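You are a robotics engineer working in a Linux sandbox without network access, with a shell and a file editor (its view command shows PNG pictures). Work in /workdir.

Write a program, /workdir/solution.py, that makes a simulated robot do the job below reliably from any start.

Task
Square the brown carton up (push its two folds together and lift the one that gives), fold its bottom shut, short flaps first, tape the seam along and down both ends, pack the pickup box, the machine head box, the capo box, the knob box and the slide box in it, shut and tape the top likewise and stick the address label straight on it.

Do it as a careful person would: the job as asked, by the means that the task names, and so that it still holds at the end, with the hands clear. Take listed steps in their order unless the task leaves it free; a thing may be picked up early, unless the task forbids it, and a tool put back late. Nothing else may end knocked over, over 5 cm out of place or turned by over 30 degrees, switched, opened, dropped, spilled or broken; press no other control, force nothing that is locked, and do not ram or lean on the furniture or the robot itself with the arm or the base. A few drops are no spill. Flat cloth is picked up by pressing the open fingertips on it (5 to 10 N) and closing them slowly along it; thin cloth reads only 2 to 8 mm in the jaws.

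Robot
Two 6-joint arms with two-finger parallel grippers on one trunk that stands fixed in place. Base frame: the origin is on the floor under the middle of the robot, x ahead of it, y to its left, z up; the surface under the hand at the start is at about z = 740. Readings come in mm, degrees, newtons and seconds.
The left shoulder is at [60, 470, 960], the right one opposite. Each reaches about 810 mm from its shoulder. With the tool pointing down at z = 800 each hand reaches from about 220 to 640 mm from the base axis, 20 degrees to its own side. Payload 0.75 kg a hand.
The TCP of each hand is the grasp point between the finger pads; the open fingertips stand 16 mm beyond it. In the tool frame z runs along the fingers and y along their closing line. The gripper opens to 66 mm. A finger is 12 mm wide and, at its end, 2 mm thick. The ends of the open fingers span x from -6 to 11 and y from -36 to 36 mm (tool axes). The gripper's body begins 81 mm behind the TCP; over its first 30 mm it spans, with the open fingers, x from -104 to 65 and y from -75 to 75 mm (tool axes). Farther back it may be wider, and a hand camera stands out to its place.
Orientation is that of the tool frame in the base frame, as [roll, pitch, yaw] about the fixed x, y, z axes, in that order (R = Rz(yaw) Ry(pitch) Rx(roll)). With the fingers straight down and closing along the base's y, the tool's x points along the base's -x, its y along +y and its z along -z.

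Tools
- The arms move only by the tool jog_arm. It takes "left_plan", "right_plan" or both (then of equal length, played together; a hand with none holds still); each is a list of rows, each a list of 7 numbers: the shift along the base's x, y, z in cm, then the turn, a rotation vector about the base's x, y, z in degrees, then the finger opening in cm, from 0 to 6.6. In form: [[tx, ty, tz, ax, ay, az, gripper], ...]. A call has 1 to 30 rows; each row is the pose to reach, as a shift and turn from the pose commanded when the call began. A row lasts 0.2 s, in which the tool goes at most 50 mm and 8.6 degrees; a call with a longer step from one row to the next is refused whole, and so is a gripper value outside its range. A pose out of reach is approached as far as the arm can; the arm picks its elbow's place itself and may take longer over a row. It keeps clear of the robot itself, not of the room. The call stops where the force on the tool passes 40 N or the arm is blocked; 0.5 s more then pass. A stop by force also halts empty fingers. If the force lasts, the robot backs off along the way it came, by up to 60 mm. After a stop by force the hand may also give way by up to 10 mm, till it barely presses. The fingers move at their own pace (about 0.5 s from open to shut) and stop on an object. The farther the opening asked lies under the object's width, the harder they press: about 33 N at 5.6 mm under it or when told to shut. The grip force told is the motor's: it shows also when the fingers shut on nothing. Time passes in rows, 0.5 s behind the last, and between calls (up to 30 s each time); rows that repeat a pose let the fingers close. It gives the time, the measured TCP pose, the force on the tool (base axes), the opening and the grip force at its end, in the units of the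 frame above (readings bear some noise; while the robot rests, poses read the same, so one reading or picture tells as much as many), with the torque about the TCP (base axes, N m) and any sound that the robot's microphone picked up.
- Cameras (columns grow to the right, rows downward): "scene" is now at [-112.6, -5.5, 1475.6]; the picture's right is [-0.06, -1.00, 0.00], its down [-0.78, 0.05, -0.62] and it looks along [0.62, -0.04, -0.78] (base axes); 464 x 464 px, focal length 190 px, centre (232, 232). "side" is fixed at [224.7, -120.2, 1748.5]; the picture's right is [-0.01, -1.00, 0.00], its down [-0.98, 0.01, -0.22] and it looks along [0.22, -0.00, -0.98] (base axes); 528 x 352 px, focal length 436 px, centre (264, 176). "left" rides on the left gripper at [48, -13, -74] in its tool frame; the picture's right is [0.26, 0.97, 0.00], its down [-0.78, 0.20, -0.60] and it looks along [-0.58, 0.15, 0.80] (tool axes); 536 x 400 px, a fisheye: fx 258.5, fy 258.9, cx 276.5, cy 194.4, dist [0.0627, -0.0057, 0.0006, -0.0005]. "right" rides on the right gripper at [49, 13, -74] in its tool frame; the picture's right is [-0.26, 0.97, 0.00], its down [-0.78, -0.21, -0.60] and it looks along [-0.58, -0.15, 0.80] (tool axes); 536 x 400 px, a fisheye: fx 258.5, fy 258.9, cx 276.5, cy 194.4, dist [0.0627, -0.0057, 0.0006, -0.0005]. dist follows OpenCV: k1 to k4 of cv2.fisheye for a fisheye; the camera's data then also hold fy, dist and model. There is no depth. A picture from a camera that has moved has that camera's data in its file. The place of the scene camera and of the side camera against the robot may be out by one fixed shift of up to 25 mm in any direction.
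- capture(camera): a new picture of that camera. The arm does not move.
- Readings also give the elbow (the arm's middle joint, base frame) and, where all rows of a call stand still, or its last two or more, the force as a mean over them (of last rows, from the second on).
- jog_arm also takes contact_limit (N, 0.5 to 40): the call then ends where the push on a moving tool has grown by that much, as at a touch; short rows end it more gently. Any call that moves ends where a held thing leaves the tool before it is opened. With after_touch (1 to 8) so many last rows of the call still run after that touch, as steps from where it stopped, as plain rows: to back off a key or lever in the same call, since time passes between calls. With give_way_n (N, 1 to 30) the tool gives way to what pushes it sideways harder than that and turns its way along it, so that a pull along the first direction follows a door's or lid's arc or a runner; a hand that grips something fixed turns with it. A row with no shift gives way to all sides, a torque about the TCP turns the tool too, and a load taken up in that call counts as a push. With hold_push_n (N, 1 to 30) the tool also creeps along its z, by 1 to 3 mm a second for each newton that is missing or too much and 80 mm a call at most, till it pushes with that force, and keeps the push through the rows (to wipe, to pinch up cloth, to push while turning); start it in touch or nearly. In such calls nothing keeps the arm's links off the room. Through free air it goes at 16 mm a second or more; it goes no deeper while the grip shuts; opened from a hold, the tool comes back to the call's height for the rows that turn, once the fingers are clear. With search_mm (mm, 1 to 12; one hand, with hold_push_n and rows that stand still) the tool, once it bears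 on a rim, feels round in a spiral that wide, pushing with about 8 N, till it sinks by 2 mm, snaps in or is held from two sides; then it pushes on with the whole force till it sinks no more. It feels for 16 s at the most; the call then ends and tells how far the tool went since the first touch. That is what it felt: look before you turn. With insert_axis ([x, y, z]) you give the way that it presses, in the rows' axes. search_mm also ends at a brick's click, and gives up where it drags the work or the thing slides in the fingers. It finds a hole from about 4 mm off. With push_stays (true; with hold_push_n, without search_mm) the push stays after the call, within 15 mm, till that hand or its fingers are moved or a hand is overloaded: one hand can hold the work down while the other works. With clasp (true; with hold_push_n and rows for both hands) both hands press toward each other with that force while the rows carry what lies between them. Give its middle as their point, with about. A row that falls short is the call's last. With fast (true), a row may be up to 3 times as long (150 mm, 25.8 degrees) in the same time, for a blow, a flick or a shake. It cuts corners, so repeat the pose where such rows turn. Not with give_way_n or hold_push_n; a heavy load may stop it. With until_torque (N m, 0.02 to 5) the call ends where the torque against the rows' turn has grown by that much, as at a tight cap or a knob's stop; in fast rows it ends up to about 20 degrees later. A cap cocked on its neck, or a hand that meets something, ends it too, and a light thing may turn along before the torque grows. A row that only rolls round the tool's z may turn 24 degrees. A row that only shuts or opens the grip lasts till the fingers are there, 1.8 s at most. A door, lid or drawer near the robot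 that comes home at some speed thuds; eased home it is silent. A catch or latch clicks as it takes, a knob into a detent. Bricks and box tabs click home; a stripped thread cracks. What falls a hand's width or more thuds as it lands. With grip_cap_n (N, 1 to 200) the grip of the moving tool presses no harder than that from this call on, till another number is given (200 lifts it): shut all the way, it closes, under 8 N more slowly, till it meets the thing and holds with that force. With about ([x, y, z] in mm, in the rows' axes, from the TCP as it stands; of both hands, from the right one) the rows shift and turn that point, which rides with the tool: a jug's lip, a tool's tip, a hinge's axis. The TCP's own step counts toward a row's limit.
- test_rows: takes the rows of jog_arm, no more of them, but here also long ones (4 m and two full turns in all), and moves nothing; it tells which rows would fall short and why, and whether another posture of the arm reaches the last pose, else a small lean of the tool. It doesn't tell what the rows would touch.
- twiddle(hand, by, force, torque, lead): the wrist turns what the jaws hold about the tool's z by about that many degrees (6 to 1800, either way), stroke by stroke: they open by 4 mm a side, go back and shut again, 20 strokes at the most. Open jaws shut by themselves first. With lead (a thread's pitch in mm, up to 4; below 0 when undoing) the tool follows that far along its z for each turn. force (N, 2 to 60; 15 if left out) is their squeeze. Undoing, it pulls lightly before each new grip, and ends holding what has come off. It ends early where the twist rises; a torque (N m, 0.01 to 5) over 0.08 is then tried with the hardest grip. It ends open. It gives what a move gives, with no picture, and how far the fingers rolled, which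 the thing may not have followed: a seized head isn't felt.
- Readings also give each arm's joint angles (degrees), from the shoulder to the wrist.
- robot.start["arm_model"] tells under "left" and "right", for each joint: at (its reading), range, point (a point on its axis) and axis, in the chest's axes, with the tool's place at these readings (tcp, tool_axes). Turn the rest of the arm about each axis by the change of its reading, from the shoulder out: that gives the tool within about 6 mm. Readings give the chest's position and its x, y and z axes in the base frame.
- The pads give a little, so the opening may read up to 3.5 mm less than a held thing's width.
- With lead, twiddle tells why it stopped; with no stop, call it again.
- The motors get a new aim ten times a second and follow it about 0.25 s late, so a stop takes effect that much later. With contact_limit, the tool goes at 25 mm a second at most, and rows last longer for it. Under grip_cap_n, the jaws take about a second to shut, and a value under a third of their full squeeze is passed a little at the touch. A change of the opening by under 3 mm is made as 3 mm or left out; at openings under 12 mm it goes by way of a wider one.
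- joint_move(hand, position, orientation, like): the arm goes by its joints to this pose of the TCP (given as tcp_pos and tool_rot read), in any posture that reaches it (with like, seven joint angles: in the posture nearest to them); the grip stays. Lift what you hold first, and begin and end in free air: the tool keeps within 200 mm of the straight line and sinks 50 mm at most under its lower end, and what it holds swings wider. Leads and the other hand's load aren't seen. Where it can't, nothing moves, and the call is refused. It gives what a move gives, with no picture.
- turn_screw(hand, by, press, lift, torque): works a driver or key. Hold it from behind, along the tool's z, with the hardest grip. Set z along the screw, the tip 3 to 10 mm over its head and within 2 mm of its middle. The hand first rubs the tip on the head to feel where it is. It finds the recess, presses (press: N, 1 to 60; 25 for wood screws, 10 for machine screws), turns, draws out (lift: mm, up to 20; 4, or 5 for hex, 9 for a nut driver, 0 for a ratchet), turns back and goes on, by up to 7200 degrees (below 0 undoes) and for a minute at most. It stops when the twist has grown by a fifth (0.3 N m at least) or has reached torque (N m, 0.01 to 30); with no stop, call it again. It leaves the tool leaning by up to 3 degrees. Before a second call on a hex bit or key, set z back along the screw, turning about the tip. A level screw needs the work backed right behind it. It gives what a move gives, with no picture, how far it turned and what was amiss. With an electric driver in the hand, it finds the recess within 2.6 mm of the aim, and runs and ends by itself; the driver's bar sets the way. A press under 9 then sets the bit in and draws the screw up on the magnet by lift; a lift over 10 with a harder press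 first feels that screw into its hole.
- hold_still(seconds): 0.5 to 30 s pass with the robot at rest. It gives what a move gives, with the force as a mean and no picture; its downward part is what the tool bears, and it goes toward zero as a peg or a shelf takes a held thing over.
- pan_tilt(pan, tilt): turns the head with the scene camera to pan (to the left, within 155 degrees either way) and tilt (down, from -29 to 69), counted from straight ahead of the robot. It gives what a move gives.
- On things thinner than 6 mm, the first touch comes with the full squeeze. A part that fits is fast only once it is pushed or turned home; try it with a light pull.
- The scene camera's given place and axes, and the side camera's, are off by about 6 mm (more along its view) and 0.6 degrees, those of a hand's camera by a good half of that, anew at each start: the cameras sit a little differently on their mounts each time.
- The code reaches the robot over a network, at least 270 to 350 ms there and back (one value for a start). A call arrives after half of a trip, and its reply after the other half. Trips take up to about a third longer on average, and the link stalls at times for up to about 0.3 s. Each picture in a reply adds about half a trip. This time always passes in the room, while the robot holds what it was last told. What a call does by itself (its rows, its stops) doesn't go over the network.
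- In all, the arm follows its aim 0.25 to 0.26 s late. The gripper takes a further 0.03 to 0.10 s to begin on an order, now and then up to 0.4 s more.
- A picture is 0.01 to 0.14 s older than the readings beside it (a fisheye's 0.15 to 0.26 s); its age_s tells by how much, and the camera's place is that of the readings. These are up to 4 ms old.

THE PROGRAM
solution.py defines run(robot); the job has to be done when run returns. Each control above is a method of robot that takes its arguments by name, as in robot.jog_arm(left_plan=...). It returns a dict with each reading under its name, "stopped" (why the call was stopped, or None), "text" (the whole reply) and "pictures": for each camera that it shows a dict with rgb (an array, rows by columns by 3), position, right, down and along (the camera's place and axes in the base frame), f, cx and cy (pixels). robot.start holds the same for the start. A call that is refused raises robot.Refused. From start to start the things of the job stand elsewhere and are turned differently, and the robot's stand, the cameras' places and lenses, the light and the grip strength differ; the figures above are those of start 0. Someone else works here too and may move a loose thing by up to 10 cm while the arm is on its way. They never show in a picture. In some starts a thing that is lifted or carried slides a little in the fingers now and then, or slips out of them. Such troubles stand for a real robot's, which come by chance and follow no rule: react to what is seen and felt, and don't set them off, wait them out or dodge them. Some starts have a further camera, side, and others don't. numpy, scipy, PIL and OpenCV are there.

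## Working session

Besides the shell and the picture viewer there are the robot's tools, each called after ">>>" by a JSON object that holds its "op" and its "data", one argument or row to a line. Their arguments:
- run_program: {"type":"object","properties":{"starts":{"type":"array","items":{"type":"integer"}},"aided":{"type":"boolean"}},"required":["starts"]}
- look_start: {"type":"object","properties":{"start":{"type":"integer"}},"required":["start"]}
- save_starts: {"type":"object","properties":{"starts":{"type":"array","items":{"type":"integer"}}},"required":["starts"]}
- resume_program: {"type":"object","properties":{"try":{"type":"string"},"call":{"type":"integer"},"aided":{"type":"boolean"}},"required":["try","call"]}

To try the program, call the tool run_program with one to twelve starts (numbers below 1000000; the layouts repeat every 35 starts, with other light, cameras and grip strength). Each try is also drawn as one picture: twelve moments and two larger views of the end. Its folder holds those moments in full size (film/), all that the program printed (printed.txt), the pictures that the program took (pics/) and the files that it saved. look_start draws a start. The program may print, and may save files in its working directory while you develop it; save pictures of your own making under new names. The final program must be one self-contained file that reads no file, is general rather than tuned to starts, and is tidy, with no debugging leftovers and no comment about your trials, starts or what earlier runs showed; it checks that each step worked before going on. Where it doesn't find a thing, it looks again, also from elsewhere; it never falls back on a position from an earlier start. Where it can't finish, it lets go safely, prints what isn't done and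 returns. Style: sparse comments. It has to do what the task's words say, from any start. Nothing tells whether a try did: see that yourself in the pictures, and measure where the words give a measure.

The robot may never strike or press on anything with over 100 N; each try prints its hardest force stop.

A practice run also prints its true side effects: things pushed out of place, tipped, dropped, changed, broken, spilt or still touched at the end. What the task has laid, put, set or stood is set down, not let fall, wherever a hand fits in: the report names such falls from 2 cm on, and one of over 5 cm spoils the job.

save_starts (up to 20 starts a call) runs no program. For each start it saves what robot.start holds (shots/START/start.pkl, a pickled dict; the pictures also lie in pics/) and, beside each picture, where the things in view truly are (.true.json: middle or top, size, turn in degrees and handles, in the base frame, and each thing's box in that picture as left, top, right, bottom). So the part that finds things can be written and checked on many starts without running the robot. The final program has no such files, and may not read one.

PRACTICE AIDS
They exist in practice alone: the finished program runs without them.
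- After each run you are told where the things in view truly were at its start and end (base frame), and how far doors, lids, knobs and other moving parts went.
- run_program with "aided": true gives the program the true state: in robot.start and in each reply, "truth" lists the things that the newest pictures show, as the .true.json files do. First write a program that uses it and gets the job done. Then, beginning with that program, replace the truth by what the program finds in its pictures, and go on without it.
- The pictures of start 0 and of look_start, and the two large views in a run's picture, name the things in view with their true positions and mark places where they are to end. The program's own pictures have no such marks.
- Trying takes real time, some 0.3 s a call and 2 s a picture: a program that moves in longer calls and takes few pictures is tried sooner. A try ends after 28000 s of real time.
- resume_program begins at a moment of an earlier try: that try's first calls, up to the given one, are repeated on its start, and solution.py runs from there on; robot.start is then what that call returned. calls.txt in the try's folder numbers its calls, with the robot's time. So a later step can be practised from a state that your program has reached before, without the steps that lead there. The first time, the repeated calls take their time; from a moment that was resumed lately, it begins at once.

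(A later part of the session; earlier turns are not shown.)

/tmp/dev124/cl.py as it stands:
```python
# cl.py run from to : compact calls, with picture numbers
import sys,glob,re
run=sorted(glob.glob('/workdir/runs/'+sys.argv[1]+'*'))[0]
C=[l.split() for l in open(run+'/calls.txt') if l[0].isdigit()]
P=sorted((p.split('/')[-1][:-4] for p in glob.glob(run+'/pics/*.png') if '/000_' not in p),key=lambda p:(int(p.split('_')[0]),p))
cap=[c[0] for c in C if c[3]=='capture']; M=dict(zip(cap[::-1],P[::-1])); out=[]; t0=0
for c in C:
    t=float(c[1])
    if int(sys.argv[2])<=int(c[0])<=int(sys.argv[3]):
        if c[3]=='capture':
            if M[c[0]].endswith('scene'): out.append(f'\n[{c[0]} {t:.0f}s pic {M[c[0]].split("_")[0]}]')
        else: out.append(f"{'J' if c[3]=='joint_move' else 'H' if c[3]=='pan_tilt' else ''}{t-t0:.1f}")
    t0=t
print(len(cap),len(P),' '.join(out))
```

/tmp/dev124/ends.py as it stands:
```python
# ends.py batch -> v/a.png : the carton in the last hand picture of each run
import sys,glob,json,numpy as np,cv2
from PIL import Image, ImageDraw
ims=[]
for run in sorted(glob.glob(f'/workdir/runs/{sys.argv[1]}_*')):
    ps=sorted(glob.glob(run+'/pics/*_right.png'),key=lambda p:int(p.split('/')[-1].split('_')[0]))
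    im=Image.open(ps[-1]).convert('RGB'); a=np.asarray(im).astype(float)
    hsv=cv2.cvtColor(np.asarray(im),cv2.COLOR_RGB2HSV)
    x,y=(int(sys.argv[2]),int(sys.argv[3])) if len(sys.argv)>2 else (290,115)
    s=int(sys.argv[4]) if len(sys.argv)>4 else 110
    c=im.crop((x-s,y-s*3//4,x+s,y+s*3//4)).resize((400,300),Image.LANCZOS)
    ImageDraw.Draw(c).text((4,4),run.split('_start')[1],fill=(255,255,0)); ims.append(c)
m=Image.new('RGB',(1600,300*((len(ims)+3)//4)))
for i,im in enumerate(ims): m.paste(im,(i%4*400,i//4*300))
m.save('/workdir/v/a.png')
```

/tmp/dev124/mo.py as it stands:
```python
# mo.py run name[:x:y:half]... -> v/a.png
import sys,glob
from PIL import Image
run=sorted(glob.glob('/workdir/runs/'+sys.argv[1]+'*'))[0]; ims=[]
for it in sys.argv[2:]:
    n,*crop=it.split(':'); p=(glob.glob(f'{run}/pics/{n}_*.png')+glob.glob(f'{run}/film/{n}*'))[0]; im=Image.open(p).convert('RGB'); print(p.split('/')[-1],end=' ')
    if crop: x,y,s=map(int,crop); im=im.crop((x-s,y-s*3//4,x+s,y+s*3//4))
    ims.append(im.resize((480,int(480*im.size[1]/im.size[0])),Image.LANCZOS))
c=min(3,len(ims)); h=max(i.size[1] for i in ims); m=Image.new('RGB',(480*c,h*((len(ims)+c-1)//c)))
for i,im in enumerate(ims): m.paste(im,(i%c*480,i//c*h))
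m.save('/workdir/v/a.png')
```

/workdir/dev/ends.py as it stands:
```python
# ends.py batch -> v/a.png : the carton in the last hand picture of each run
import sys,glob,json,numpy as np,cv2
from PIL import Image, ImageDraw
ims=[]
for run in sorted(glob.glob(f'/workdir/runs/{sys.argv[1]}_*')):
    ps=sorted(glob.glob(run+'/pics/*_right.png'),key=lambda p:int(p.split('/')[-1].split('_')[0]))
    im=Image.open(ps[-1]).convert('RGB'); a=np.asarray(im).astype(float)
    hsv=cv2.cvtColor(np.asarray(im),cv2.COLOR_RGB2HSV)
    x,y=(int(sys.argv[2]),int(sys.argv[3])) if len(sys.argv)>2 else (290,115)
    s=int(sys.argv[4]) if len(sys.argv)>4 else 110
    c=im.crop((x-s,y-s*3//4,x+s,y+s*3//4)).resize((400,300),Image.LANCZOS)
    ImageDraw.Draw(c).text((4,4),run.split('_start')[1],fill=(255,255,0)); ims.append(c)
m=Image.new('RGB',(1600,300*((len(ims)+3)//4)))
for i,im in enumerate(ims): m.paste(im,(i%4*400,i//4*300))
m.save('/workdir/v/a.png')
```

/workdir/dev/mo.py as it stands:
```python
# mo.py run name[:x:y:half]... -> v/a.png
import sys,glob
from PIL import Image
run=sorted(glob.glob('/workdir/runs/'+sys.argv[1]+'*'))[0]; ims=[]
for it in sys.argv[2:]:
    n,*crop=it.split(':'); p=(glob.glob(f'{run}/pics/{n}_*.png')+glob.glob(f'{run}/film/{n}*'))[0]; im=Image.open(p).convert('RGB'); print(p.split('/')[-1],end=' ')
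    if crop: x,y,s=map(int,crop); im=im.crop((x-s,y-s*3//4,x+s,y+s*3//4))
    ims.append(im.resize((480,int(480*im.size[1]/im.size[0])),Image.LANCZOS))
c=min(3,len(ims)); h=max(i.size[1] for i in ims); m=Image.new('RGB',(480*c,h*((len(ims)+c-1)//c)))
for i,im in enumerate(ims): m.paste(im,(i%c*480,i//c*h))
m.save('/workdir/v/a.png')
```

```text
truly, at the start (base frame, mm): brown carton middle [386.0, -117.0, 742.0], turned -71.0 degrees; pickup box middle [283.0, 275.0, 759.0], turned -86.0 degrees; brown carton inside top [344.0, -132.0, 823.0], turned -71.0 degrees; machine head box middle [421.0, 298.0, 756.0], turned 48.0 degrees; capo box middle [388.0, 152.0, 753.0], turned 116.0 degrees; knob box middle [500.0, 97.0, 754.0], turned 130.0 degrees; slide box middle [589.0, 50.0, 756.0], turned 34.0 degrees; address label middle [528.0, 229.0, 815.0], turned -87.0 degrees; brown carton left wall middle [373.0, -79.0, 748.0], turned to 2.0 degrees (shut 90.0, open 0.0); brown carton left bottom flap middle [290.0, -108.0, 748.0], turned to 0.0 degrees (shut 90.0, open 0.0); brown carton front bottom flap middle [300.0, -147.0, 742.0], turned to 0.0 degrees (shut 90.0, open 0.0); brown carton left top flap middle [455.0, -50.0, 748.0], turned to 0.0 degrees (shut 90.0, open 0.0); brown carton front top flap middle [472.0, -86.0, 742.0], turned to 0.0 degrees (shut 90.0, open 0.0); brown carton back wall middle [439.0, -268.0, 751.0], turned to 178.0 degrees (shut 90.0, open 0.0); brown carton back bottom flap middle [353.0, -298.0, 751.0], turned to 0.0 degrees (shut 90.0, open 0.0); label feeder middle [554.0, 231.0, 777.0], turned -87.0 degrees
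truly, at the end (base frame, mm): brown carton middle [440.0, -135.0, 792.0], turned -54.0 degrees; pickup box middle [283.0, 275.0, 759.0], turned -86.0 degrees; brown carton inside top [374.0, -183.0, 748.0], turned -54.0 degrees; machine head box middle [490.0, 333.0, 756.0], turned 42.0 degrees; capo box middle [383.0, 338.0, 753.0], turned 0.0 degrees; knob box middle [335.0, 401.0, 754.0], turned 90.0 degrees; slide box middle [275.0, 430.0, 756.0], turned 30.0 degrees; address label middle [528.0, 229.0, 815.0], turned -87.0 degrees; brown carton left top flap middle [304.0, -87.0, 880.0], turned to 0.0 degrees (shut 90.0, open 0.0); brown carton right top flap middle [447.0, -284.0, 880.0], turned to -0.0 degrees (shut 90.0, open 0.0); brown carton back top flap middle [302.0, -242.0, 882.0], turned to -15.9 degrees (shut 90.0, open 0.0); brown carton front top flap middle [450.0, -127.0, 882.0], turned to -18.5 degrees (shut 90.0, open 0.0); label feeder middle [554.0, 231.0, 777.0], turned -87.0 degrees; brown carton left wall middle [304.0, -87.0, 792.0], turned to 87.6 degrees (shut 90.0, open 0.0); red tape gun middle [476.0, -510.0, 769.0], turned 2.0 degrees; brown carton right wall middle [447.0, -284.0, 792.0], turned to 87.6 degrees (shut 90.0, open 0.0)
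truly, parts that move: brown carton left wall turns from 90 (shut) to 0 (open) degrees: 2 at the start, 2 to 92.1 on the way, 87.6 at the end; brown carton left bottom flap turns from 90 (shut) to 0 (open) degrees: 0 at the start, 0 to 94.5 on the way, 89.7 at the end; brown carton front bottom flap turns from 90 (shut) to 0 (open) degrees: 0 at the start, -3.5 to 90.3 on the way, 90 at the end; brown carton left top flap turns from 90 (shut) to 0 (open) degrees: 0 at the start, 0 to 0 on the way, 0 at the end; brown carton front top flap turns from 90 (shut) to 0 (open) degrees: 0 at the start, -41.5 to 3.9 on the way, -18.5 at the end; brown carton back wall turns from 90 (shut) to 0 (open) degrees: 178 at the start, 87.9 to 178 on the way, 92.4 at the end; brown carton back bottom flap turns from 90 (shut) to 0 (open) degrees: 0 at the start, -4.8 to 90.3 on the way, 90 at the end; brown carton back top flap turns from 90 (shut) to 0 (open) degrees: 0 at the start, -37 to 5.2 on the way, -15.9 at the end
trying again: stopped in row 7 (left hand): the held thing left the tool; the commanded pose is now the measured one
trying again: the pickup box has slipped out
trying again: stopped in row 5 (left hand): the force on the tool passed its limit at 40 N (the readings are from after the stop); the commanded pose is now the measured one
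Stopped: the pickup box isn't packed. Not done: pack the boxes, fold the top shut, tape the top, stick the label on.

start 226: the program ran to its end; ended at 1840 s after 994 calls; force stops 0; side effects: none; picture: runs/126_start226/film.png
truly, at the start (base frame, mm): brown carton middle [362.0, -279.0, 742.0], turned -58.0 degrees; pickup box middle [339.0, 173.0, 759.0], turned 68.0 degrees; brown carton inside top [324.0, -303.0, 823.0], turned -58.0 degrees; machine head box middle [408.0, 35.0, 756.0], turned -103.0 degrees; capo box middle [307.0, -5.0, 753.0], turned 91.0 degrees; knob box middle [537.0, -139.0, 754.0], turned -70.0 degrees; slide box middle [516.0, 190.0, 756.0], turned 115.0 degrees; address label middle [537.0, 39.0, 815.0], turned -73.0 degrees; brown carton back bottom flap middle [369.0, -463.0, 751.0], turned to 0.0 degrees (shut 90.0, open 0.0); brown carton back wall middle [446.0, -415.0, 751.0], turned to 178.0 degrees (shut 90.0, open 0.0); brown carton front bottom flap middle [285.0, -328.0, 742.0], turned to 0.0 degrees (shut 90.0, open 0.0); brown carton left bottom flap middle [267.0, -291.0, 748.0], turned to 0.0 degrees (shut 90.0, open 0.0); brown carton left wall middle [341.0, -245.0, 748.0], turned to 2.0 degrees (shut 90.0, open 0.0); label feeder middle [562.0, 47.0, 777.0], turned -73.0 degrees; brown carton back top flap middle [524.0, -367.0, 751.0], turned to 0.0 degrees (shut 90.0, open 0.0); brown carton front top flap middle [440.0, -231.0, 742.0], turned to 0.0 degrees (shut 90.0, open 0.0)
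truly, at the end (base frame, mm): brown carton middle [437.0, -130.0, 792.0], turned -53.0 degrees; address label middle [339.0, -206.0, 845.0], turned -142.0 degrees; brown carton right top flap middle [420.0, -248.0, 839.0], turned to 89.9 degrees (shut 90.0, open 0.0); brown carton left top flap middle [326.0, -115.0, 839.0], turned to 89.9 degrees (shut 90.0, open 0.0); brown carton back top flap middle [342.0, -209.0, 843.0], turned to 90.2 degrees (shut 90.0, open 0.0); brown carton left wall middle [300.0, -84.0, 792.0], turned to 87.6 degrees (shut 90.0, open 0.0); brown carton right wall middle [446.0, -280.0, 792.0], turned to 87.6 degrees (shut 90.0, open 0.0); label feeder middle [561.0, 47.0, 777.0], turned -74.0 degrees; red tape gun middle [431.0, -657.0, 769.0], turned -4.0 degrees; brown carton back wall middle [309.0, -233.0, 792.0], turned to 92.4 degrees (shut 90.0, open 0.0); brown carton front top flap middle [404.0, -155.0, 843.0], turned to 90.1 degrees (shut 90.0, open 0.0)
truly, parts that move: brown carton back bottom flap turns from 90 (shut) to 0 (open) degrees: 0 at the start, -2.5 to 90.3 on the way, 90 at the end; brown carton back wall turns from 90 (shut) to 0 (open) degrees: 178 at the start, 89 to 178 on the way, 92.4 at the end; brown carton front bottom flap turns from 90 (shut) to 0 (open) degrees: 0 at the start, -2.9 to 90.3 on the way, 90 at the end; brown carton left bottom flap turns from 90 (shut) to 0 (open) degrees: 0 at the start, 0 to 94.5 on the way, 89.7 at the end; brown carton left wall turns from 90 (shut) to 0 (open) degrees: 2 at the start, 2 to 91 on the way, 87.6 at the end; brown carton back top flap turns from 90 (shut) to 0 (open) degrees: 0 at the start, -33.5 to 90.4 on the way, 90.2 at the end; brown carton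 front top flap turns from 90 (shut) to 0 (open) degrees: 0 at the start, -38.8 to 90.3 on the way, 90.1 at the end; brown carton left top flap turns from 90 (shut) to 0 (open) degrees: 0 at the start, 0 to 93.3 on the way, 89.9 at the end
The carton is packed, taped and labelled.

start 228: the program ran to its end; ended at 1923 s after 1096 calls; force stops 0; side effects: none; picture: runs/126_start228/film.png
truly, at the start (base frame, mm): brown carton middle [480.0, -218.0, 742.0], turned -96.0 degrees; pickup box middle [343.0, 64.0, 759.0], turned 93.0 degrees; brown carton inside top [435.0, -213.0, 823.0], turned -96.0 degrees; machine head box middle [443.0, 165.0, 756.0], turned 88.0 degrees; capo box middle [568.0, -8.0, 753.0], turned -5.0 degrees; knob box middle [441.0, -38.0, 754.0], turned 31.0 degrees; slide box middle [298.0, -227.0, 756.0], turned -113.0 degrees; address label middle [523.0, 93.0, 815.0], turned -88.0 degrees; brown carton back wall middle [462.0, -377.0, 751.0], turned to 178.0 degrees (shut 90.0, open 0.0); brown carton back bottom flap middle [371.0, -367.0, 751.0], turned to 0.0 degrees (shut 90.0, open 0.0); brown carton back top flap middle [552.0, -387.0, 751.0], turned to 0.0 degrees (shut 90.0, open 0.0); brown carton front bottom flap middle [389.0, -208.0, 742.0], turned to 0.0 degrees (shut 90.0, open 0.0); brown carton left wall middle [484.0, -178.0, 748.0], turned to 2.0 degrees (shut 90.0, open 0.0); brown carton front top flap middle [571.0, -228.0, 742.0], turned to 0.0 degrees (shut 90.0, open 0.0); brown carton left bottom flap middle [397.0, -168.0, 748.0], turned to 0.0 degrees (shut 90.0, open 0.0); brown carton left top flap middle [571.0, -188.0, 748.0], turned to 0.0 degrees (shut 90.0, open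 0.0)
truly, at the end (base frame, mm): brown carton middle [443.0, -139.0, 792.0], turned -54.0 degrees; address label middle [349.0, -219.0, 845.0], turned -144.0 degrees; brown carton right top flap middle [426.0, -256.0, 839.0], turned to 90.0 degrees (shut 90.0, open 0.0); label feeder middle [549.0, 93.0, 777.0], turned -88.0 degrees; brown carton left top flap middle [332.0, -124.0, 839.0], turned to 89.9 degrees (shut 90.0, open 0.0); brown carton back top flap middle [348.0, -217.0, 843.0], turned to 90.2 degrees (shut 90.0, open 0.0); red tape gun middle [459.0, -584.0, 769.0], turned -7.0 degrees; brown carton right wall middle [451.0, -288.0, 792.0], turned to 87.6 degrees (shut 90.0, open 0.0); brown carton left wall middle [307.0, -92.0, 792.0], turned to 87.6 degrees (shut 90.0, open 0.0); brown carton back wall middle [315.0, -241.0, 792.0], turned to 92.4 degrees (shut 90.0, open 0.0); brown carton front top flap middle [410.0, -163.0, 843.0], turned to 90.1 degrees (shut 90.0, open 0.0)
truly, parts that move: brown carton back wall turns from 90 (shut) to 0 (open) degrees: 178 at the start, 88.4 to 178 on the way, 92.4 at the end; brown carton back bottom flap turns from 90 (shut) to 0 (open) degrees: 0 at the start, -2 to 90.3 on the way, 90 at the end; brown carton back top flap turns from 90 (shut) to 0 (open) degrees: 0 at the start, -36.1 to 90.5 on the way, 90.2 at the end; brown carton front bottom flap turns from 90 (shut) to 0 (open) degrees: 0 at the start, -3.4 to 90.3 on the way, 90 at the end; brown carton left wall turns from 90 (shut) to 0 (open) degrees: 2 at the start, 2 to 91.6 on the way, 87.6 at the end; brown carton front top flap turns from 90 (shut) to 0 (open) degrees: 0 at the start, -41 to 90.3 on the way, 90.1 at the end; brown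 carton left bottom flap turns from 90 (shut) to 0 (open) degrees: 0 at the start, 0 to 96.2 on the way, 89.7 at the end; brown carton left top flap turns from 90 (shut) to 0 (open) degrees: 0 at the start, 0 to 93.3 on the way, 89.9 at the end
The carton is packed, taped and labelled.

start 231: the program ran to its end; ended at 2083 s after 1171 calls; force stops 0; side effects: none; picture: runs/126_start231/film.png
truly, at the start (base frame, mm): brown carton middle [349.0, -101.0, 742.0], turned -87.0 degrees; pickup box middle [286.0, 120.0, 759.0], turned -81.0 degrees; brown carton inside top [305.0, -103.0, 823.0], turned -87.0 degrees; machine head box middle [482.0, 318.0, 756.0], turned 170.0 degrees; capo box middle [396.0, 110.0, 753.0], turned -8.0 degrees; knob box middle [569.0, -86.0, 754.0], turned -155.0 degrees; slide box middle [375.0, 219.0, 756.0], turned 117.0 degrees; address label middle [576.0, 178.0, 815.0], turned -106.0 degrees; brown carton left wall middle [347.0, -61.0, 748.0], turned to 2.0 degrees (shut 90.0, open 0.0); brown carton left bottom flap middle [260.0, -65.0, 748.0], turned to 0.0 degrees (shut 90.0, open 0.0); brown carton front bottom flap middle [258.0, -106.0, 742.0], turned to 0.0 degrees (shut 90.0, open 0.0); brown carton left top flap middle [434.0, -56.0, 748.0], turned to 0.0 degrees (shut 90.0, open 0.0); brown carton front top flap middle [440.0, -96.0, 742.0], turned to 0.0 degrees (shut 90.0, open 0.0); brown carton back wall middle [358.0, -260.0, 751.0], turned to 178.0 degrees (shut 90.0, open 0.0); brown carton back bottom flap middle [266.0, -265.0, 751.0], turned to 0.0 degrees (shut 90.0, open 0.0); brown carton back top flap middle [449.0, -256.0, 751.0], turned to 0.0 degrees (shut 90.0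, open 0.0)
truly, at the end (base frame, mm): brown carton middle [440.0, -119.0, 792.0], turned -53.0 degrees; address label middle [347.0, -196.0, 845.0], turned -142.0 degrees; red tape gun middle [427.0, -517.0, 769.0], turned 12.0 degrees; brown carton left top flap middle [329.0, -105.0, 839.0], turned to 89.9 degrees (shut 90.0, open 0.0); brown carton left wall middle [304.0, -73.0, 792.0], turned to 87.6 degrees (shut 90.0, open 0.0); brown carton right top flap middle [425.0, -237.0, 839.0], turned to 90.0 degrees (shut 90.0, open 0.0); brown carton back top flap middle [346.0, -198.0, 843.0], turned to 90.2 degrees (shut 90.0, open 0.0); brown carton front top flap middle [408.0, -143.0, 843.0], turned to 90.1 degrees (shut 90.0, open 0.0); brown carton right wall middle [450.0, -268.0, 792.0], turned to 87.6 degrees (shut 90.0, open 0.0); label feeder middle [601.0, 171.0, 777.0], turned -106.0 degrees; brown carton back wall middle [314.0, -223.0, 792.0], turned to 92.4 degrees (shut 90.0, open 0.0)
truly, parts that move: brown carton left wall turns from 90 (shut) to 0 (open) degrees: 2 at the start, 2 to 91.5 on the way, 87.6 at the end; brown carton left bottom flap turns from 90 (shut) to 0 (open) degrees: 0 at the start, 0 to 94.4 on the way, 89.7 at the end; brown carton front bottom flap turns from 90 (shut) to 0 (open) degrees: 0 at the start, -3.5 to 90.4 on the way, 90 at the end; brown carton left top flap turns from 90 (shut) to 0 (open) degrees: 0 at the start, 0 to 90 on the way, 89.9 at the end; brown carton front top flap turns from 90 (shut) to 0 (open) degrees: 0 at the start, -40.3 to 90.3 on the way, 90.1 at the end; brown carton back wall turns from 90 (shut) to 0 (open) degrees: 178 at the start, 88.5 to 178 on the way, 92.4 at the end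; brown carton back bottom flap turns from 90 (shut) to 0 (open) degrees: 0 at the start, -3.2 to 90.3 on the way, 90 at the end; brown carton back top flap turns from 90 (shut) to 0 (open) degrees: 0 at the start, -35.9 to 90.3 on the way, 90.2 at the end
trying again: stopped in row 5 (left hand): the held thing left the tool; the commanded pose is now the measured one
trying again: the slide box has slipped out
trying again: stopped in row 5 (left hand): the held thing left the tool; the commanded pose is now the measured one
trying again: the pickup box has slipped out
The carton is packed, taped and labelled.

start 233: the program ran to its end; ended at 1842 s after 1029 calls; force stops 0; side effects: none; picture: runs/126_start233/film.png
truly, at the start (base frame, mm): brown carton middle [358.0, -119.0, 742.0], turned -76.0 degrees; pickup box middle [303.0, 216.0, 759.0], turned -33.0 degrees; brown carton inside top [315.0, -129.0, 823.0], turned -76.0 degrees; machine head box middle [442.0, 234.0, 756.0], turned -121.0 degrees; capo box middle [543.0, -36.0, 753.0], turned -17.0 degrees; knob box middle [349.0, 67.0, 754.0], turned -5.0 degrees; slide box middle [404.0, 136.0, 756.0], turned -176.0 degrees; address label middle [569.0, 150.0, 815.0], turned -71.0 degrees; brown carton back wall middle [396.0, -274.0, 751.0], turned to 178.0 degrees (shut 90.0, open 0.0); brown carton back bottom flap middle [307.0, -296.0, 751.0], turned to 0.0 degrees (shut 90.0, open 0.0); brown carton back top flap middle [484.0, -253.0, 751.0], turned to 0.0 degrees (shut 90.0, open 0.0); brown carton left wall middle [348.0, -80.0, 748.0], turned to 2.0 degrees (shut 90.0, open 0.0); brown carton front bottom flap middle [269.0, -141.0, 742.0], turned to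 0.0 degrees (shut 90.0, open 0.0); brown carton front top flap middle [447.0, -97.0, 742.0], turned to 0.0 degrees (shut 90.0, open 0.0); brown carton left bottom flap middle [263.0, -101.0, 748.0], turned to 0.0 degrees (shut 90.0, open 0.0); brown carton left top flap middle [433.0, -59.0, 748.0], turned to 0.0 degrees (shut 90.0, open 0.0)
truly, at the end (base frame, mm): brown carton middle [457.0, -126.0, 792.0], turned -53.0 degrees; address label middle [357.0, -199.0, 845.0], turned -144.0 degrees; brown carton left top flap middle [346.0, -112.0, 839.0], turned to 90.0 degrees (shut 90.0, open 0.0); red tape gun middle [449.0, -557.0, 769.0], turned -4.0 degrees; brown carton right top flap middle [440.0, -244.0, 839.0], turned to 90.0 degrees (shut 90.0, open 0.0); brown carton left wall middle [320.0, -80.0, 792.0], turned to 87.6 degrees (shut 90.0, open 0.0); brown carton back top flap middle [362.0, -205.0, 843.0], turned to 90.3 degrees (shut 90.0, open 0.0); label feeder middle [594.0, 158.0, 777.0], turned -71.0 degrees; brown carton right wall middle [466.0, -276.0, 792.0], turned to 87.6 degrees (shut 90.0, open 0.0); brown carton front top flap middle [424.0, -151.0, 843.0], turned to 90.1 degrees (shut 90.0, open 0.0); brown carton back wall middle [329.0, -229.0, 792.0], turned to 92.4 degrees (shut 90.0, open 0.0)
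truly, parts that move: brown carton back wall turns from 90 (shut) to 0 (open) degrees: 178 at the start, 86.9 to 178 on the way, 92.4 at the end; brown carton back bottom flap turns from 90 (shut) to 0 (open) degrees: 0 at the start, -4.4 to 90.3 on the way, 90 at the end; brown carton back top flap turns from 90 (shut) to 0 (open) degrees: 0 at the start, -37.3 to 90.4 on the way, 90.3 at the end; brown carton left wall turns from 90 (shut) to 0 (open) degrees: 2 at the start, 2 to 93.2 on the way, 87.6 at the end; brown carton front bottom flap turns from 90 (shut) to 0 (open) degrees: 0 at the start, -3.6 to 90.4 on the way, 90 at the end; brown carton front top flap turns from 90 (shut) to 0 (open) degrees: 0 at the start, -44.3 to 90.3 on the way, 90.1 at the end; brown carton left bottom flap turns from 90 (shut) to 0 (open) degrees: 0 at the start, 0 to 93.9 on the way, 89.7 at the end; brown carton left top flap turns from 90 (shut) to 0 (open) degrees: 0 at the start, 0 to 93.3 on the way, 90 at the end
The carton is packed, taped and labelled.

start 239: the program ran to its end; ended at 1902 s after 1049 calls; force stops 0; side effects: none; picture: runs/126_start239/film.png
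truly, at the start (base frame, mm): brown carton middle [372.0, -229.0, 742.0], turned -76.0 degrees; pickup box middle [419.0, 50.0, 759.0], turned -9.0 degrees; brown carton inside top [329.0, -240.0, 823.0], turned -76.0 degrees; machine head box middle [537.0, 5.0, 756.0], turned -174.0 degrees; capo box middle [321.0, 32.0, 753.0], turned -110.0 degrees; knob box middle [311.0, 187.0, 754.0], turned -112.0 degrees; slide box middle [544.0, -121.0, 756.0], turned 9.0 degrees; address label middle [528.0, 129.0, 815.0], turned -84.0 degrees; brown carton back wall middle [411.0, -384.0, 751.0], turned to 178.0 degrees (shut 90.0, open 0.0); brown carton left wall middle [363.0, -190.0, 748.0], turned to 2.0 degrees (shut 90.0, open 0.0); brown carton front top flap middle [461.0, -207.0, 742.0], turned to 0.0 degrees (shut 90.0, open 0.0); brown carton back top flap middle [500.0, -362.0, 751.0], turned to 0.0 degrees (shut 90.0, open 0.0); brown carton left top flap middle [447.0, -169.0, 748.0], turned to 0.0 degrees (shut 90.0, open 0.0); brown carton front bottom flap middle [284.0, -251.0, 742.0], turned to 0.0 degrees (shut 90.0, open 0.0); brown carton back bottom flap middle [323.0, -406.0, 751.0], turned to 0.0 degrees (shut 90.0, open 0.0); brown carton left bottom flap middle [278.0, -211.0, 748.0], turned to 0.0 degrees (shut 90.0, open 0.0)
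truly, at the end (base frame, mm): brown carton middle [434.0, -131.0, 792.0], turned -53.0 degrees; address label middle [341.0, -204.0, 845.0], turned -143.0 degrees; brown carton right top flap middle [417.0, -248.0, 839.0], turned to 90.0 degrees (shut 90.0, open 0.0); label feeder middle [554.0, 132.0, 777.0], turned -84.0 degrees; brown carton left top flap middle [322.0, -116.0, 839.0], turned to 90.0 degrees (shut 90.0, open 0.0); brown carton back top flap middle [338.0, -208.0, 843.0], turned to 90.3 degrees (shut 90.0, open 0.0); brown carton right wall middle [442.0, -280.0, 792.0], turned to 88.3 degrees (shut 90.0, open 0.0); brown carton left wall middle [296.0, -84.0, 792.0], turned to 88.3 degrees (shut 90.0, open 0.0); red tape gun middle [457.0, -634.0, 769.0], turned 11.0 degrees; brown carton front top flap middle [401.0, -156.0, 843.0], turned to 90.1 degrees (shut 90.0, open 0.0); brown carton back wall middle [305.0, -233.0, 792.0], turned to 91.7 degrees (shut 90.0, open 0.0)
truly, parts that move: brown carton back wall turns from 90 (shut) to 0 (open) degrees: 178 at the start, 88.7 to 178 on the way, 91.7 at the end; brown carton left wall turns from 90 (shut) to 0 (open) degrees: 2 at the start, 2 to 91.3 on the way, 88.3 at the end; brown carton front top flap turns from 90 (shut) to 0 (open) degrees: 0 at the start, -44.1 to 90.3 on the way, 90.1 at the end; brown carton back top flap turns from 90 (shut) to 0 (open) degrees: 0 at the start, -35.6 to 90.6 on the way, 90.3 at the end; brown carton left top flap turns from 90 (shut) to 0 (open) degrees: 0 at the start, 0 to 93.3 on the way, 90 at the end; brown carton front bottom flap turns from 90 (shut) to 0 (open) degrees: 0 at the start, -3.9 to 90.3 on the way, 90 at the end; brown carton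 back bottom flap turns from 90 (shut) to 0 (open) degrees: 0 at the start, -1.6 to 90.3 on the way, 90 at the end; brown carton left bottom flap turns from 90 (shut) to 0 (open) degrees: 0 at the start, 0 to 94.5 on the way, 89.7 at the end
The carton is packed, taped and labelled.
```

```bash
cd /workdir && cmp solution.py /tmp/final126.py && python3 dev/ends.py 126; ls runs/126_start222 runs/126_start222/pics | head -80; cat runs/126_start222/printed.txt | head -30
```

```text
runs/126_start222:
calls.txt
film
film.png
pics
printed.txt
solution.py

runs/126_start222/pics:
000_left.json
000_left.png
000_right.json
000_right.png
000_scene.json
000_scene.png
000_side.json
000_side.png
004_scene.json
004_scene.png
005_side.json
005_side.png
006_left.json
006_left.png
007_right.json
007_right.png
009_left.json
009_left.png
013_left.json
013_left.png
015_left.json
015_left.png
018_left.json
018_left.png
021_left.json
021_left.png
023_left.json
023_left.png
029_left.json
029_left.png
033_left.json
033_left.png
036_left.json
036_left.png
040_right.json
040_right.png
043_right.json
043_right.png
046_right.json
046_right.png
048_right.json
048_right.png
051_right.json
051_right.png
054_right.json
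054_right.png
058_right.json
058_right.png
063_right.json
063_right.png
067_right.json
067_right.png
073_scene.json
073_scene.png
074_side.json
074_side.png
075_left.json
075_left.png
076_right.json
076_right.png
077_scene.json
077_scene.png
078_side.json
078_side.png
079_left.json
079_left.png
080_right.json
080_right.png
086_scene.json
086_scene.png
087_side.json
trying again: stopped in row 7 (left hand): the held thing left the tool; the commanded pose is now the measured one
trying again: the pickup box has slipped out
trying again: stopped in row 5 (left hand): the force on the tool passed its limit at 40 N (the readings are from after the stop); the commanded pose is now the measured one
Stopped: the pickup box isn't packed. Not done: pack the boxes, fold the top shut, tape the top, stick the label on.
```

View /workdir/v/a.png

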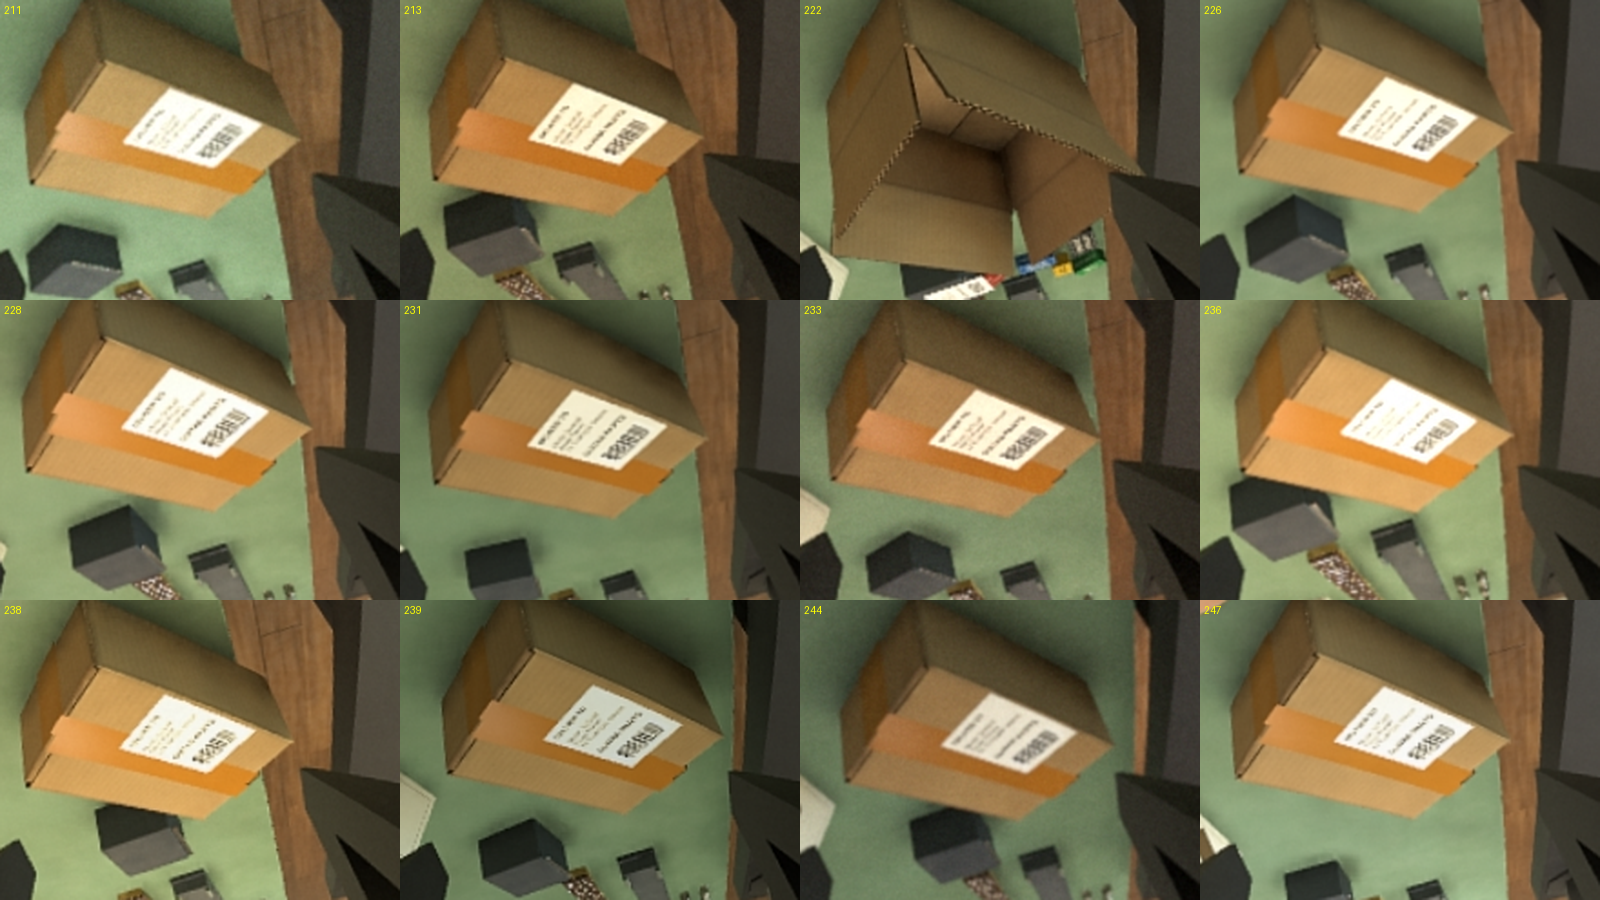

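View /workdir/runs/126_start222/film.png

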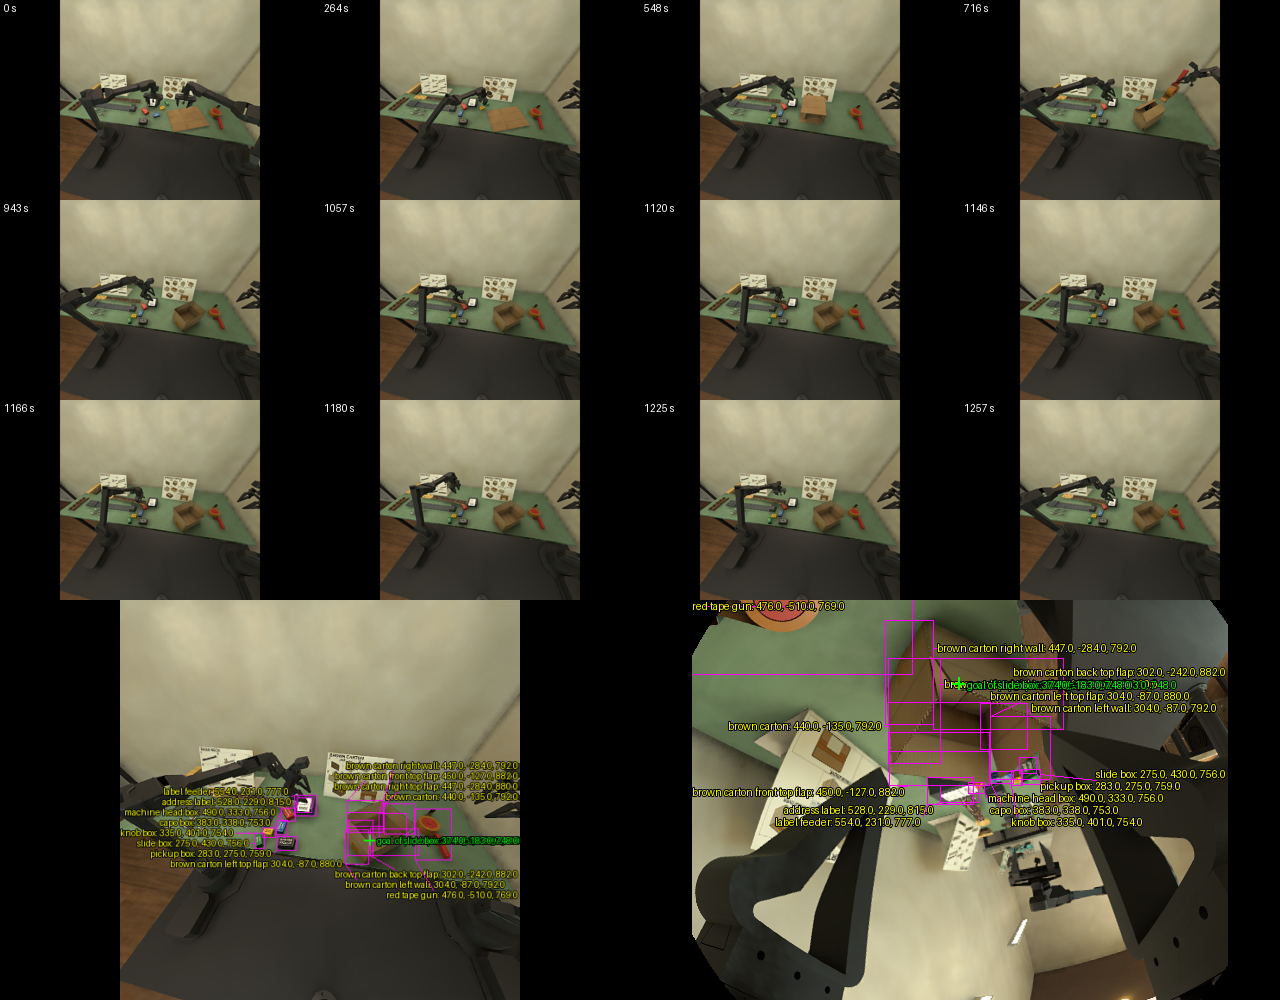

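```bash
cd /workdir && python3 dev/cl.py 126_start222 1 75 | cut -c1-170 | head -80; grep -n "^def \|^class \|    def " dev/job.py dev/things.py dev/sight.py dev/eyes.py | cut -c1-140 | head -170
```

```text
320 320 4.1 4.6 
[3 9s pic 004] 2.9 5.8 2.9 7.1 5.2 3.1 J2.7 7.1 3.7 5.2 J3.4 3.4 5.9 2.6 2.5 5.5 3.7 3.1 5.1 4.5 J3.0 7.2 1.8 J2.3 5.3 J3.1 J3.3 6.9 1.3 
[54 158s pic 073] 
[58 191s pic 077] 5.0 J2.6 1.1 1.1 
[66 203s pic 086] 2.0 
[70 207s pic 090] 3.1 
[74 212s pic 094]
dev/job.py:13:def far_from(places, points, distance):
dev/job.py:17:class Job:
dev/job.py:18:    def __init__(self, robot):
dev/job.py:27:    def carton(self):
dev/job.py:31:    def claimed(self):
dev/job.py:34:    def steps(self):
dev/job.py:41:    def do(self, step):
dev/job.py:44:    def let_go(self):
dev/job.py:61:    def retry(self, action, times, failure):
dev/job.py:74:    def draw_back(self):
dev/job.py:84:    def together(self, ways, **options):
dev/job.py:89:    def feel(self, poses, push, steps=8):
dev/job.py:101:    def bear_on(self, arm, deepest, push):
dev/job.py:108:    def heard(self):
dev/job.py:113:    def outline(self, pose, size, ends=0.0, sides=0.0):
dev/job.py:118:    def spots(self, name, centre, claimed):
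dev/job.py:134:    def reachable(self, arm, tool, name, limit=28, ignore=(), height=85):
dev/job.py:137:    def pickable(self, name, arm, box=None, limit=28, packing=False):
dev/job.py:148:    def pick(self, name, arm, hold):
dev/job.py:172:    def bear_box(self, size, arm, hold):
dev/job.py:176:    def set_down(self, name, arm, meant, goal, ignore=()):
dev/job.py:202:    def carry(self, name, arm, hold, goal, ignore=()):
dev/job.py:222:    def relocate(self, name, centre, suits=None, anywhere=False):
dev/job.py:236:    def rakes(self, name):
dev/job.py:250:    def rake(self, name):
dev/job.py:275:    def clear(self, views=None):
dev/job.py:279:        def step(attempt):
dev/job.py:292:    def site(self, name, spots, sweep, tasks):
dev/job.py:318:    def lay_out(self):
dev/job.py:322:        def standing(spot):
dev/job.py:352:    def make_room(self):
dev/job.py:357:        def step(attempt):
dev/job.py:365:    def drag(self, start, goal, turning):
dev/job.py:384:    def square(self):
dev/job.py:385:        def step(_):
dev/job.py:398:    def approach(self, arm, plans, grip):
dev/job.py:404:    def skim(self, arm, near, down, ahead, height):
dev/job.py:414:    def set_stop(self):
dev/job.py:422:    def prise(self, stop):
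dev/job.py:446:    def crease(self, stop):
dev/job.py:475:    def swings(self, carton, goal):
dev/job.py:479:        def cost(swerve):
dev/job.py:490:    def swing(self, carton, goal):
dev/job.py:514:    def upend(self):
dev/job.py:515:        def step(_):
dev/job.py:525:    def clasp(self, start, end, quarter=0):
dev/job.py:544:    def find_carton(self):
dev/job.py:566:    def turn_on_side(self):
dev/job.py:567:        def step(_):
dev/job.py:577:    def spread(self):
dev/job.py:580:        def step(_):
dev/job.py:593:    def fold_shut(self):
dev/job.py:597:        def step(attempt):
dev/job.py:615:    def fold_short(self, depth, aside):
dev/job.py:633:    def fold_long(self, arm):
dev/job.py:644:    def can_hoist(self, gun, limit):
dev/job.py:647:    def gun_moves(self, gun):
dev/job.py:674:    def gun_move(self, gun):
dev/job.py:681:    def ready_gun(self):
dev/job.py:706:    def fetch_gun(self):
dev/job.py:727:    def carry_gun(self, hold):
dev/job.py:733:    def has_gun(self):
dev/job.py:741:    def return_gun(self, _=0):
dev/job.py:748:        def plans():
dev/job.py:771:    def tape(self):
dev/job.py:772:        def step(attempt):
dev/job.py:790:    def tape_way(self):
dev/job.py:794:    def start_tape(self, attempt):
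dev/job.py:831:    def run_tape(self):
dev/job.py:835:        def roll(poses, step):
dev/job.py:872:    def pack(self):
dev/job.py:879:    def stack_for(self, name):
dev/job.py:887:    def pack_box(self, name):
dev/job.py:892:        def goal(watcher=None):
dev/job.py:915:    def label(self):
dev/job.py:920:    def plan_label(self, label):
dev/job.py:935:    def peel(self, attempt):
dev/job.py:951:    def lay(self, _):
dev/job.py:971:    def smooth(self, attempt):
dev/things.py:18:def cuboid(size):
dev/things.py:23:def drum(centre, radius, height):
dev/things.py:28:def edge_points(faces, count=6):
dev/things.py:34:class Carton:
dev/things.py:38:    def __init__(self, frame, standing=False, skew=90.0, flaps=(0, 0, 0, 0), floored=False):
dev/things.py:42:    def but(self, **state):
dev/things.py:46:    def rim(self):
dev/things.py:51:    def faces(self):
dev/things.py:68:    def skin(self):
dev/things.py:74:    def sweep(self, way, skip=0):
dev/things.py:79:    def block(self):
dev/things.py:85:def on_flap(k, angle, radius, along=0.0, off=5.0):
dev/things.py:92:def gun_shape():
dev/things.py:98:def gun_at(x, z, tilt):
dev/sight.py:13:def votes(own, behind=(BARE,)):
dev/sight.py:20:def table_tint(rgb):
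dev/sight.py:26:def sample(image, pixels, how=cv2.INTER_NEAREST):
dev/sight.py:31:class View:
dev/sight.py:34:    def __init__(self, name, picture, tint):
dev/sight.py:51:    def bulge(self, t):
dev/sight.py:55:    def project(self, points):
dev/sight.py:63:    def ground(self):
dev/sight.py:72:    def zoom(self, points):
dev/sight.py:76:    def hide(self, balls, outlines=()):
dev/sight.py:86:    def shadow(self, faces, scale=1):
dev/sight.py:95:    def cover(self, faces, vote):
dev/sight.py:99:    def edges(self, faces, vote, reach):
dev/sight.py:133:def fit(model, spread, views, reaches=(16, 9, 5, 3, 3), start=None):
dev/sight.py:149:        def gaps(x):
dev/eyes.py:21:def slid(pose, x):
dev/eyes.py:25:def posed(pose, parts):
dev/eyes.py:29:def box_looks(name, size, behind=(BARE,)):
dev/eyes.py:33:def both_fingers(points, opening):
dev/eyes.py:37:def cells(points):
dev/eyes.py:41:def charted(chart, points):
dev/eyes.py:45:def patch(points):
dev/eyes.py:50:def tally(views, vote, z):
dev/eyes.py:60:def empty(views, points):
dev/eyes.py:66:def peaks(chart, size, among):
dev/eyes.py:73:class Match:
dev/eyes.py:76:    def __init__(self, thing, met, missed):
dev/eyes.py:81:def best(matches):
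dev/eyes.py:85:def locate(parts, guesses, views, reaches=(16, 9, 5, 3, 3)):
dev/eyes.py:87:    def match(guess, reaches):
dev/eyes.py:97:def in_hand(parts, tool, hold, views, spread):
dev/eyes.py:104:def printed(box, size, views, plain=False):
dev/eyes.py:112:def varied(carton, x):
dev/eyes.py:116:def leeway(carton):
dev/eyes.py:121:def match_carton(carton, views):
dev/eyes.py:126:def brown_covered(carton, views):
dev/eyes.py:131:def grope_for_carton(carton, views):
dev/eyes.py:144:class Eyes:
dev/eyes.py:145:    def __init__(self, rig):
dev/eyes.py:159:    def see(self, *names):
dev/eyes.py:174:    def hide_floor(self, view):
dev/eyes.py:178:    def seat(self, view):
dev/eyes.py:184:    def facing(self, arm, eye, target, roll):
dev/eyes.py:189:    def aim(self, arm, target, eyes):
dev/eyes.py:193:    def stand_back(self, *arms):
dev/eyes.py:199:    def lost(self, name):
dev/eyes.py:206:    def survey(self):
dev/eyes.py:225:    def tour(self, arm, targets):
dev/eyes.py:239:    def find_table(self, views):
dev/eyes.py:250:    def search(self, parts, z, size, views, yaws, anchor=np.zeros(3), among=True, count=1, reaches=(16, 9, 5, 3, 3)):
dev/eyes.py:255:    def find_mount(self, views):
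dev/eyes.py:259:        def model(x):
dev/eyes.py:266:    def calibrate(self, views, things, reaches):
dev/eyes.py:268:        def model(x):
dev/eyes.py:281:    def take_stock(self, views, flat):
dev/eyes.py:316:    def map_clutter(self, views):
dev/eyes.py:328:    def under(self, names, margin):
dev/eyes.py:333:    def besides(self, *names):
dev/eyes.py:339:    def put_gun(self, gun):
dev/eyes.py:343:    def search_gun(self, views, parts=GUN, rest=Pose()):
dev/eyes.py:350:    def look_at_gun(self, least=0.55):
dev/eyes.py:358:    def find_gun(self):
dev/eyes.py:379:    def gun_in_hand(self, arm, hold, views=None):
dev/eyes.py:388:    def put_label(self, label):
dev/eyes.py:392:    def search_label(self, views):
dev/eyes.py:396:    def look_at_label(self):
dev/eyes.py:407:    def label_on_feeder(self):
dev/eyes.py:412:    def label_on_carton(self, spot):
dev/eyes.py:419:    def put_box(self, name, box):
dev/eyes.py:423:    def search_box(self, name, size, views, among=True):
dev/eyes.py:430:    def find_box(self, name, views, reach=0, least=4):
dev/eyes.py:451:    def look_at_boxes(self, views=None):
dev/eyes.py:458:    def hunt(self, target, arms):
dev/eyes.py:470:    def look_at_box(self, name, arm):
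dev/eyes.py:473:    def box_in_hand(self, name, arm, hold):
dev/eyes.py:484:    def box_in_carton(self, name):
dev/eyes.py:496:    def expect(self, **state):
```

```bash
cd /workdir && python3 dev/mo.py 126_start222 4 5 6 9 13 15 18 21 23 29 33 36; ls -la v/a.png
```

```text
-rw-r--r-- 1 agent agent 1422973 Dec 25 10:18 v/a.pngTraceback (most recent call last):
  File "/workdir/dev/mo.py", line 6, in <module>
    n,*crop=it.split(':'); p=(glob.glob(f'{run}/pics/{n}_*.png')+glob.glob(f'{run}/film/{n}*'))[0]; im=Image.open(p).convert('RGB'); print(p.split('/')[-1],end=' ')
                             ~~~~~~~~~~~~~~~~~~~~~~~~~~~~~~~~~~~~~~~~~~~~~~~~~~~~~~~~~~~~~~~~~~^^^
IndexError: list index out of range
```

View /workdir/v/a.png

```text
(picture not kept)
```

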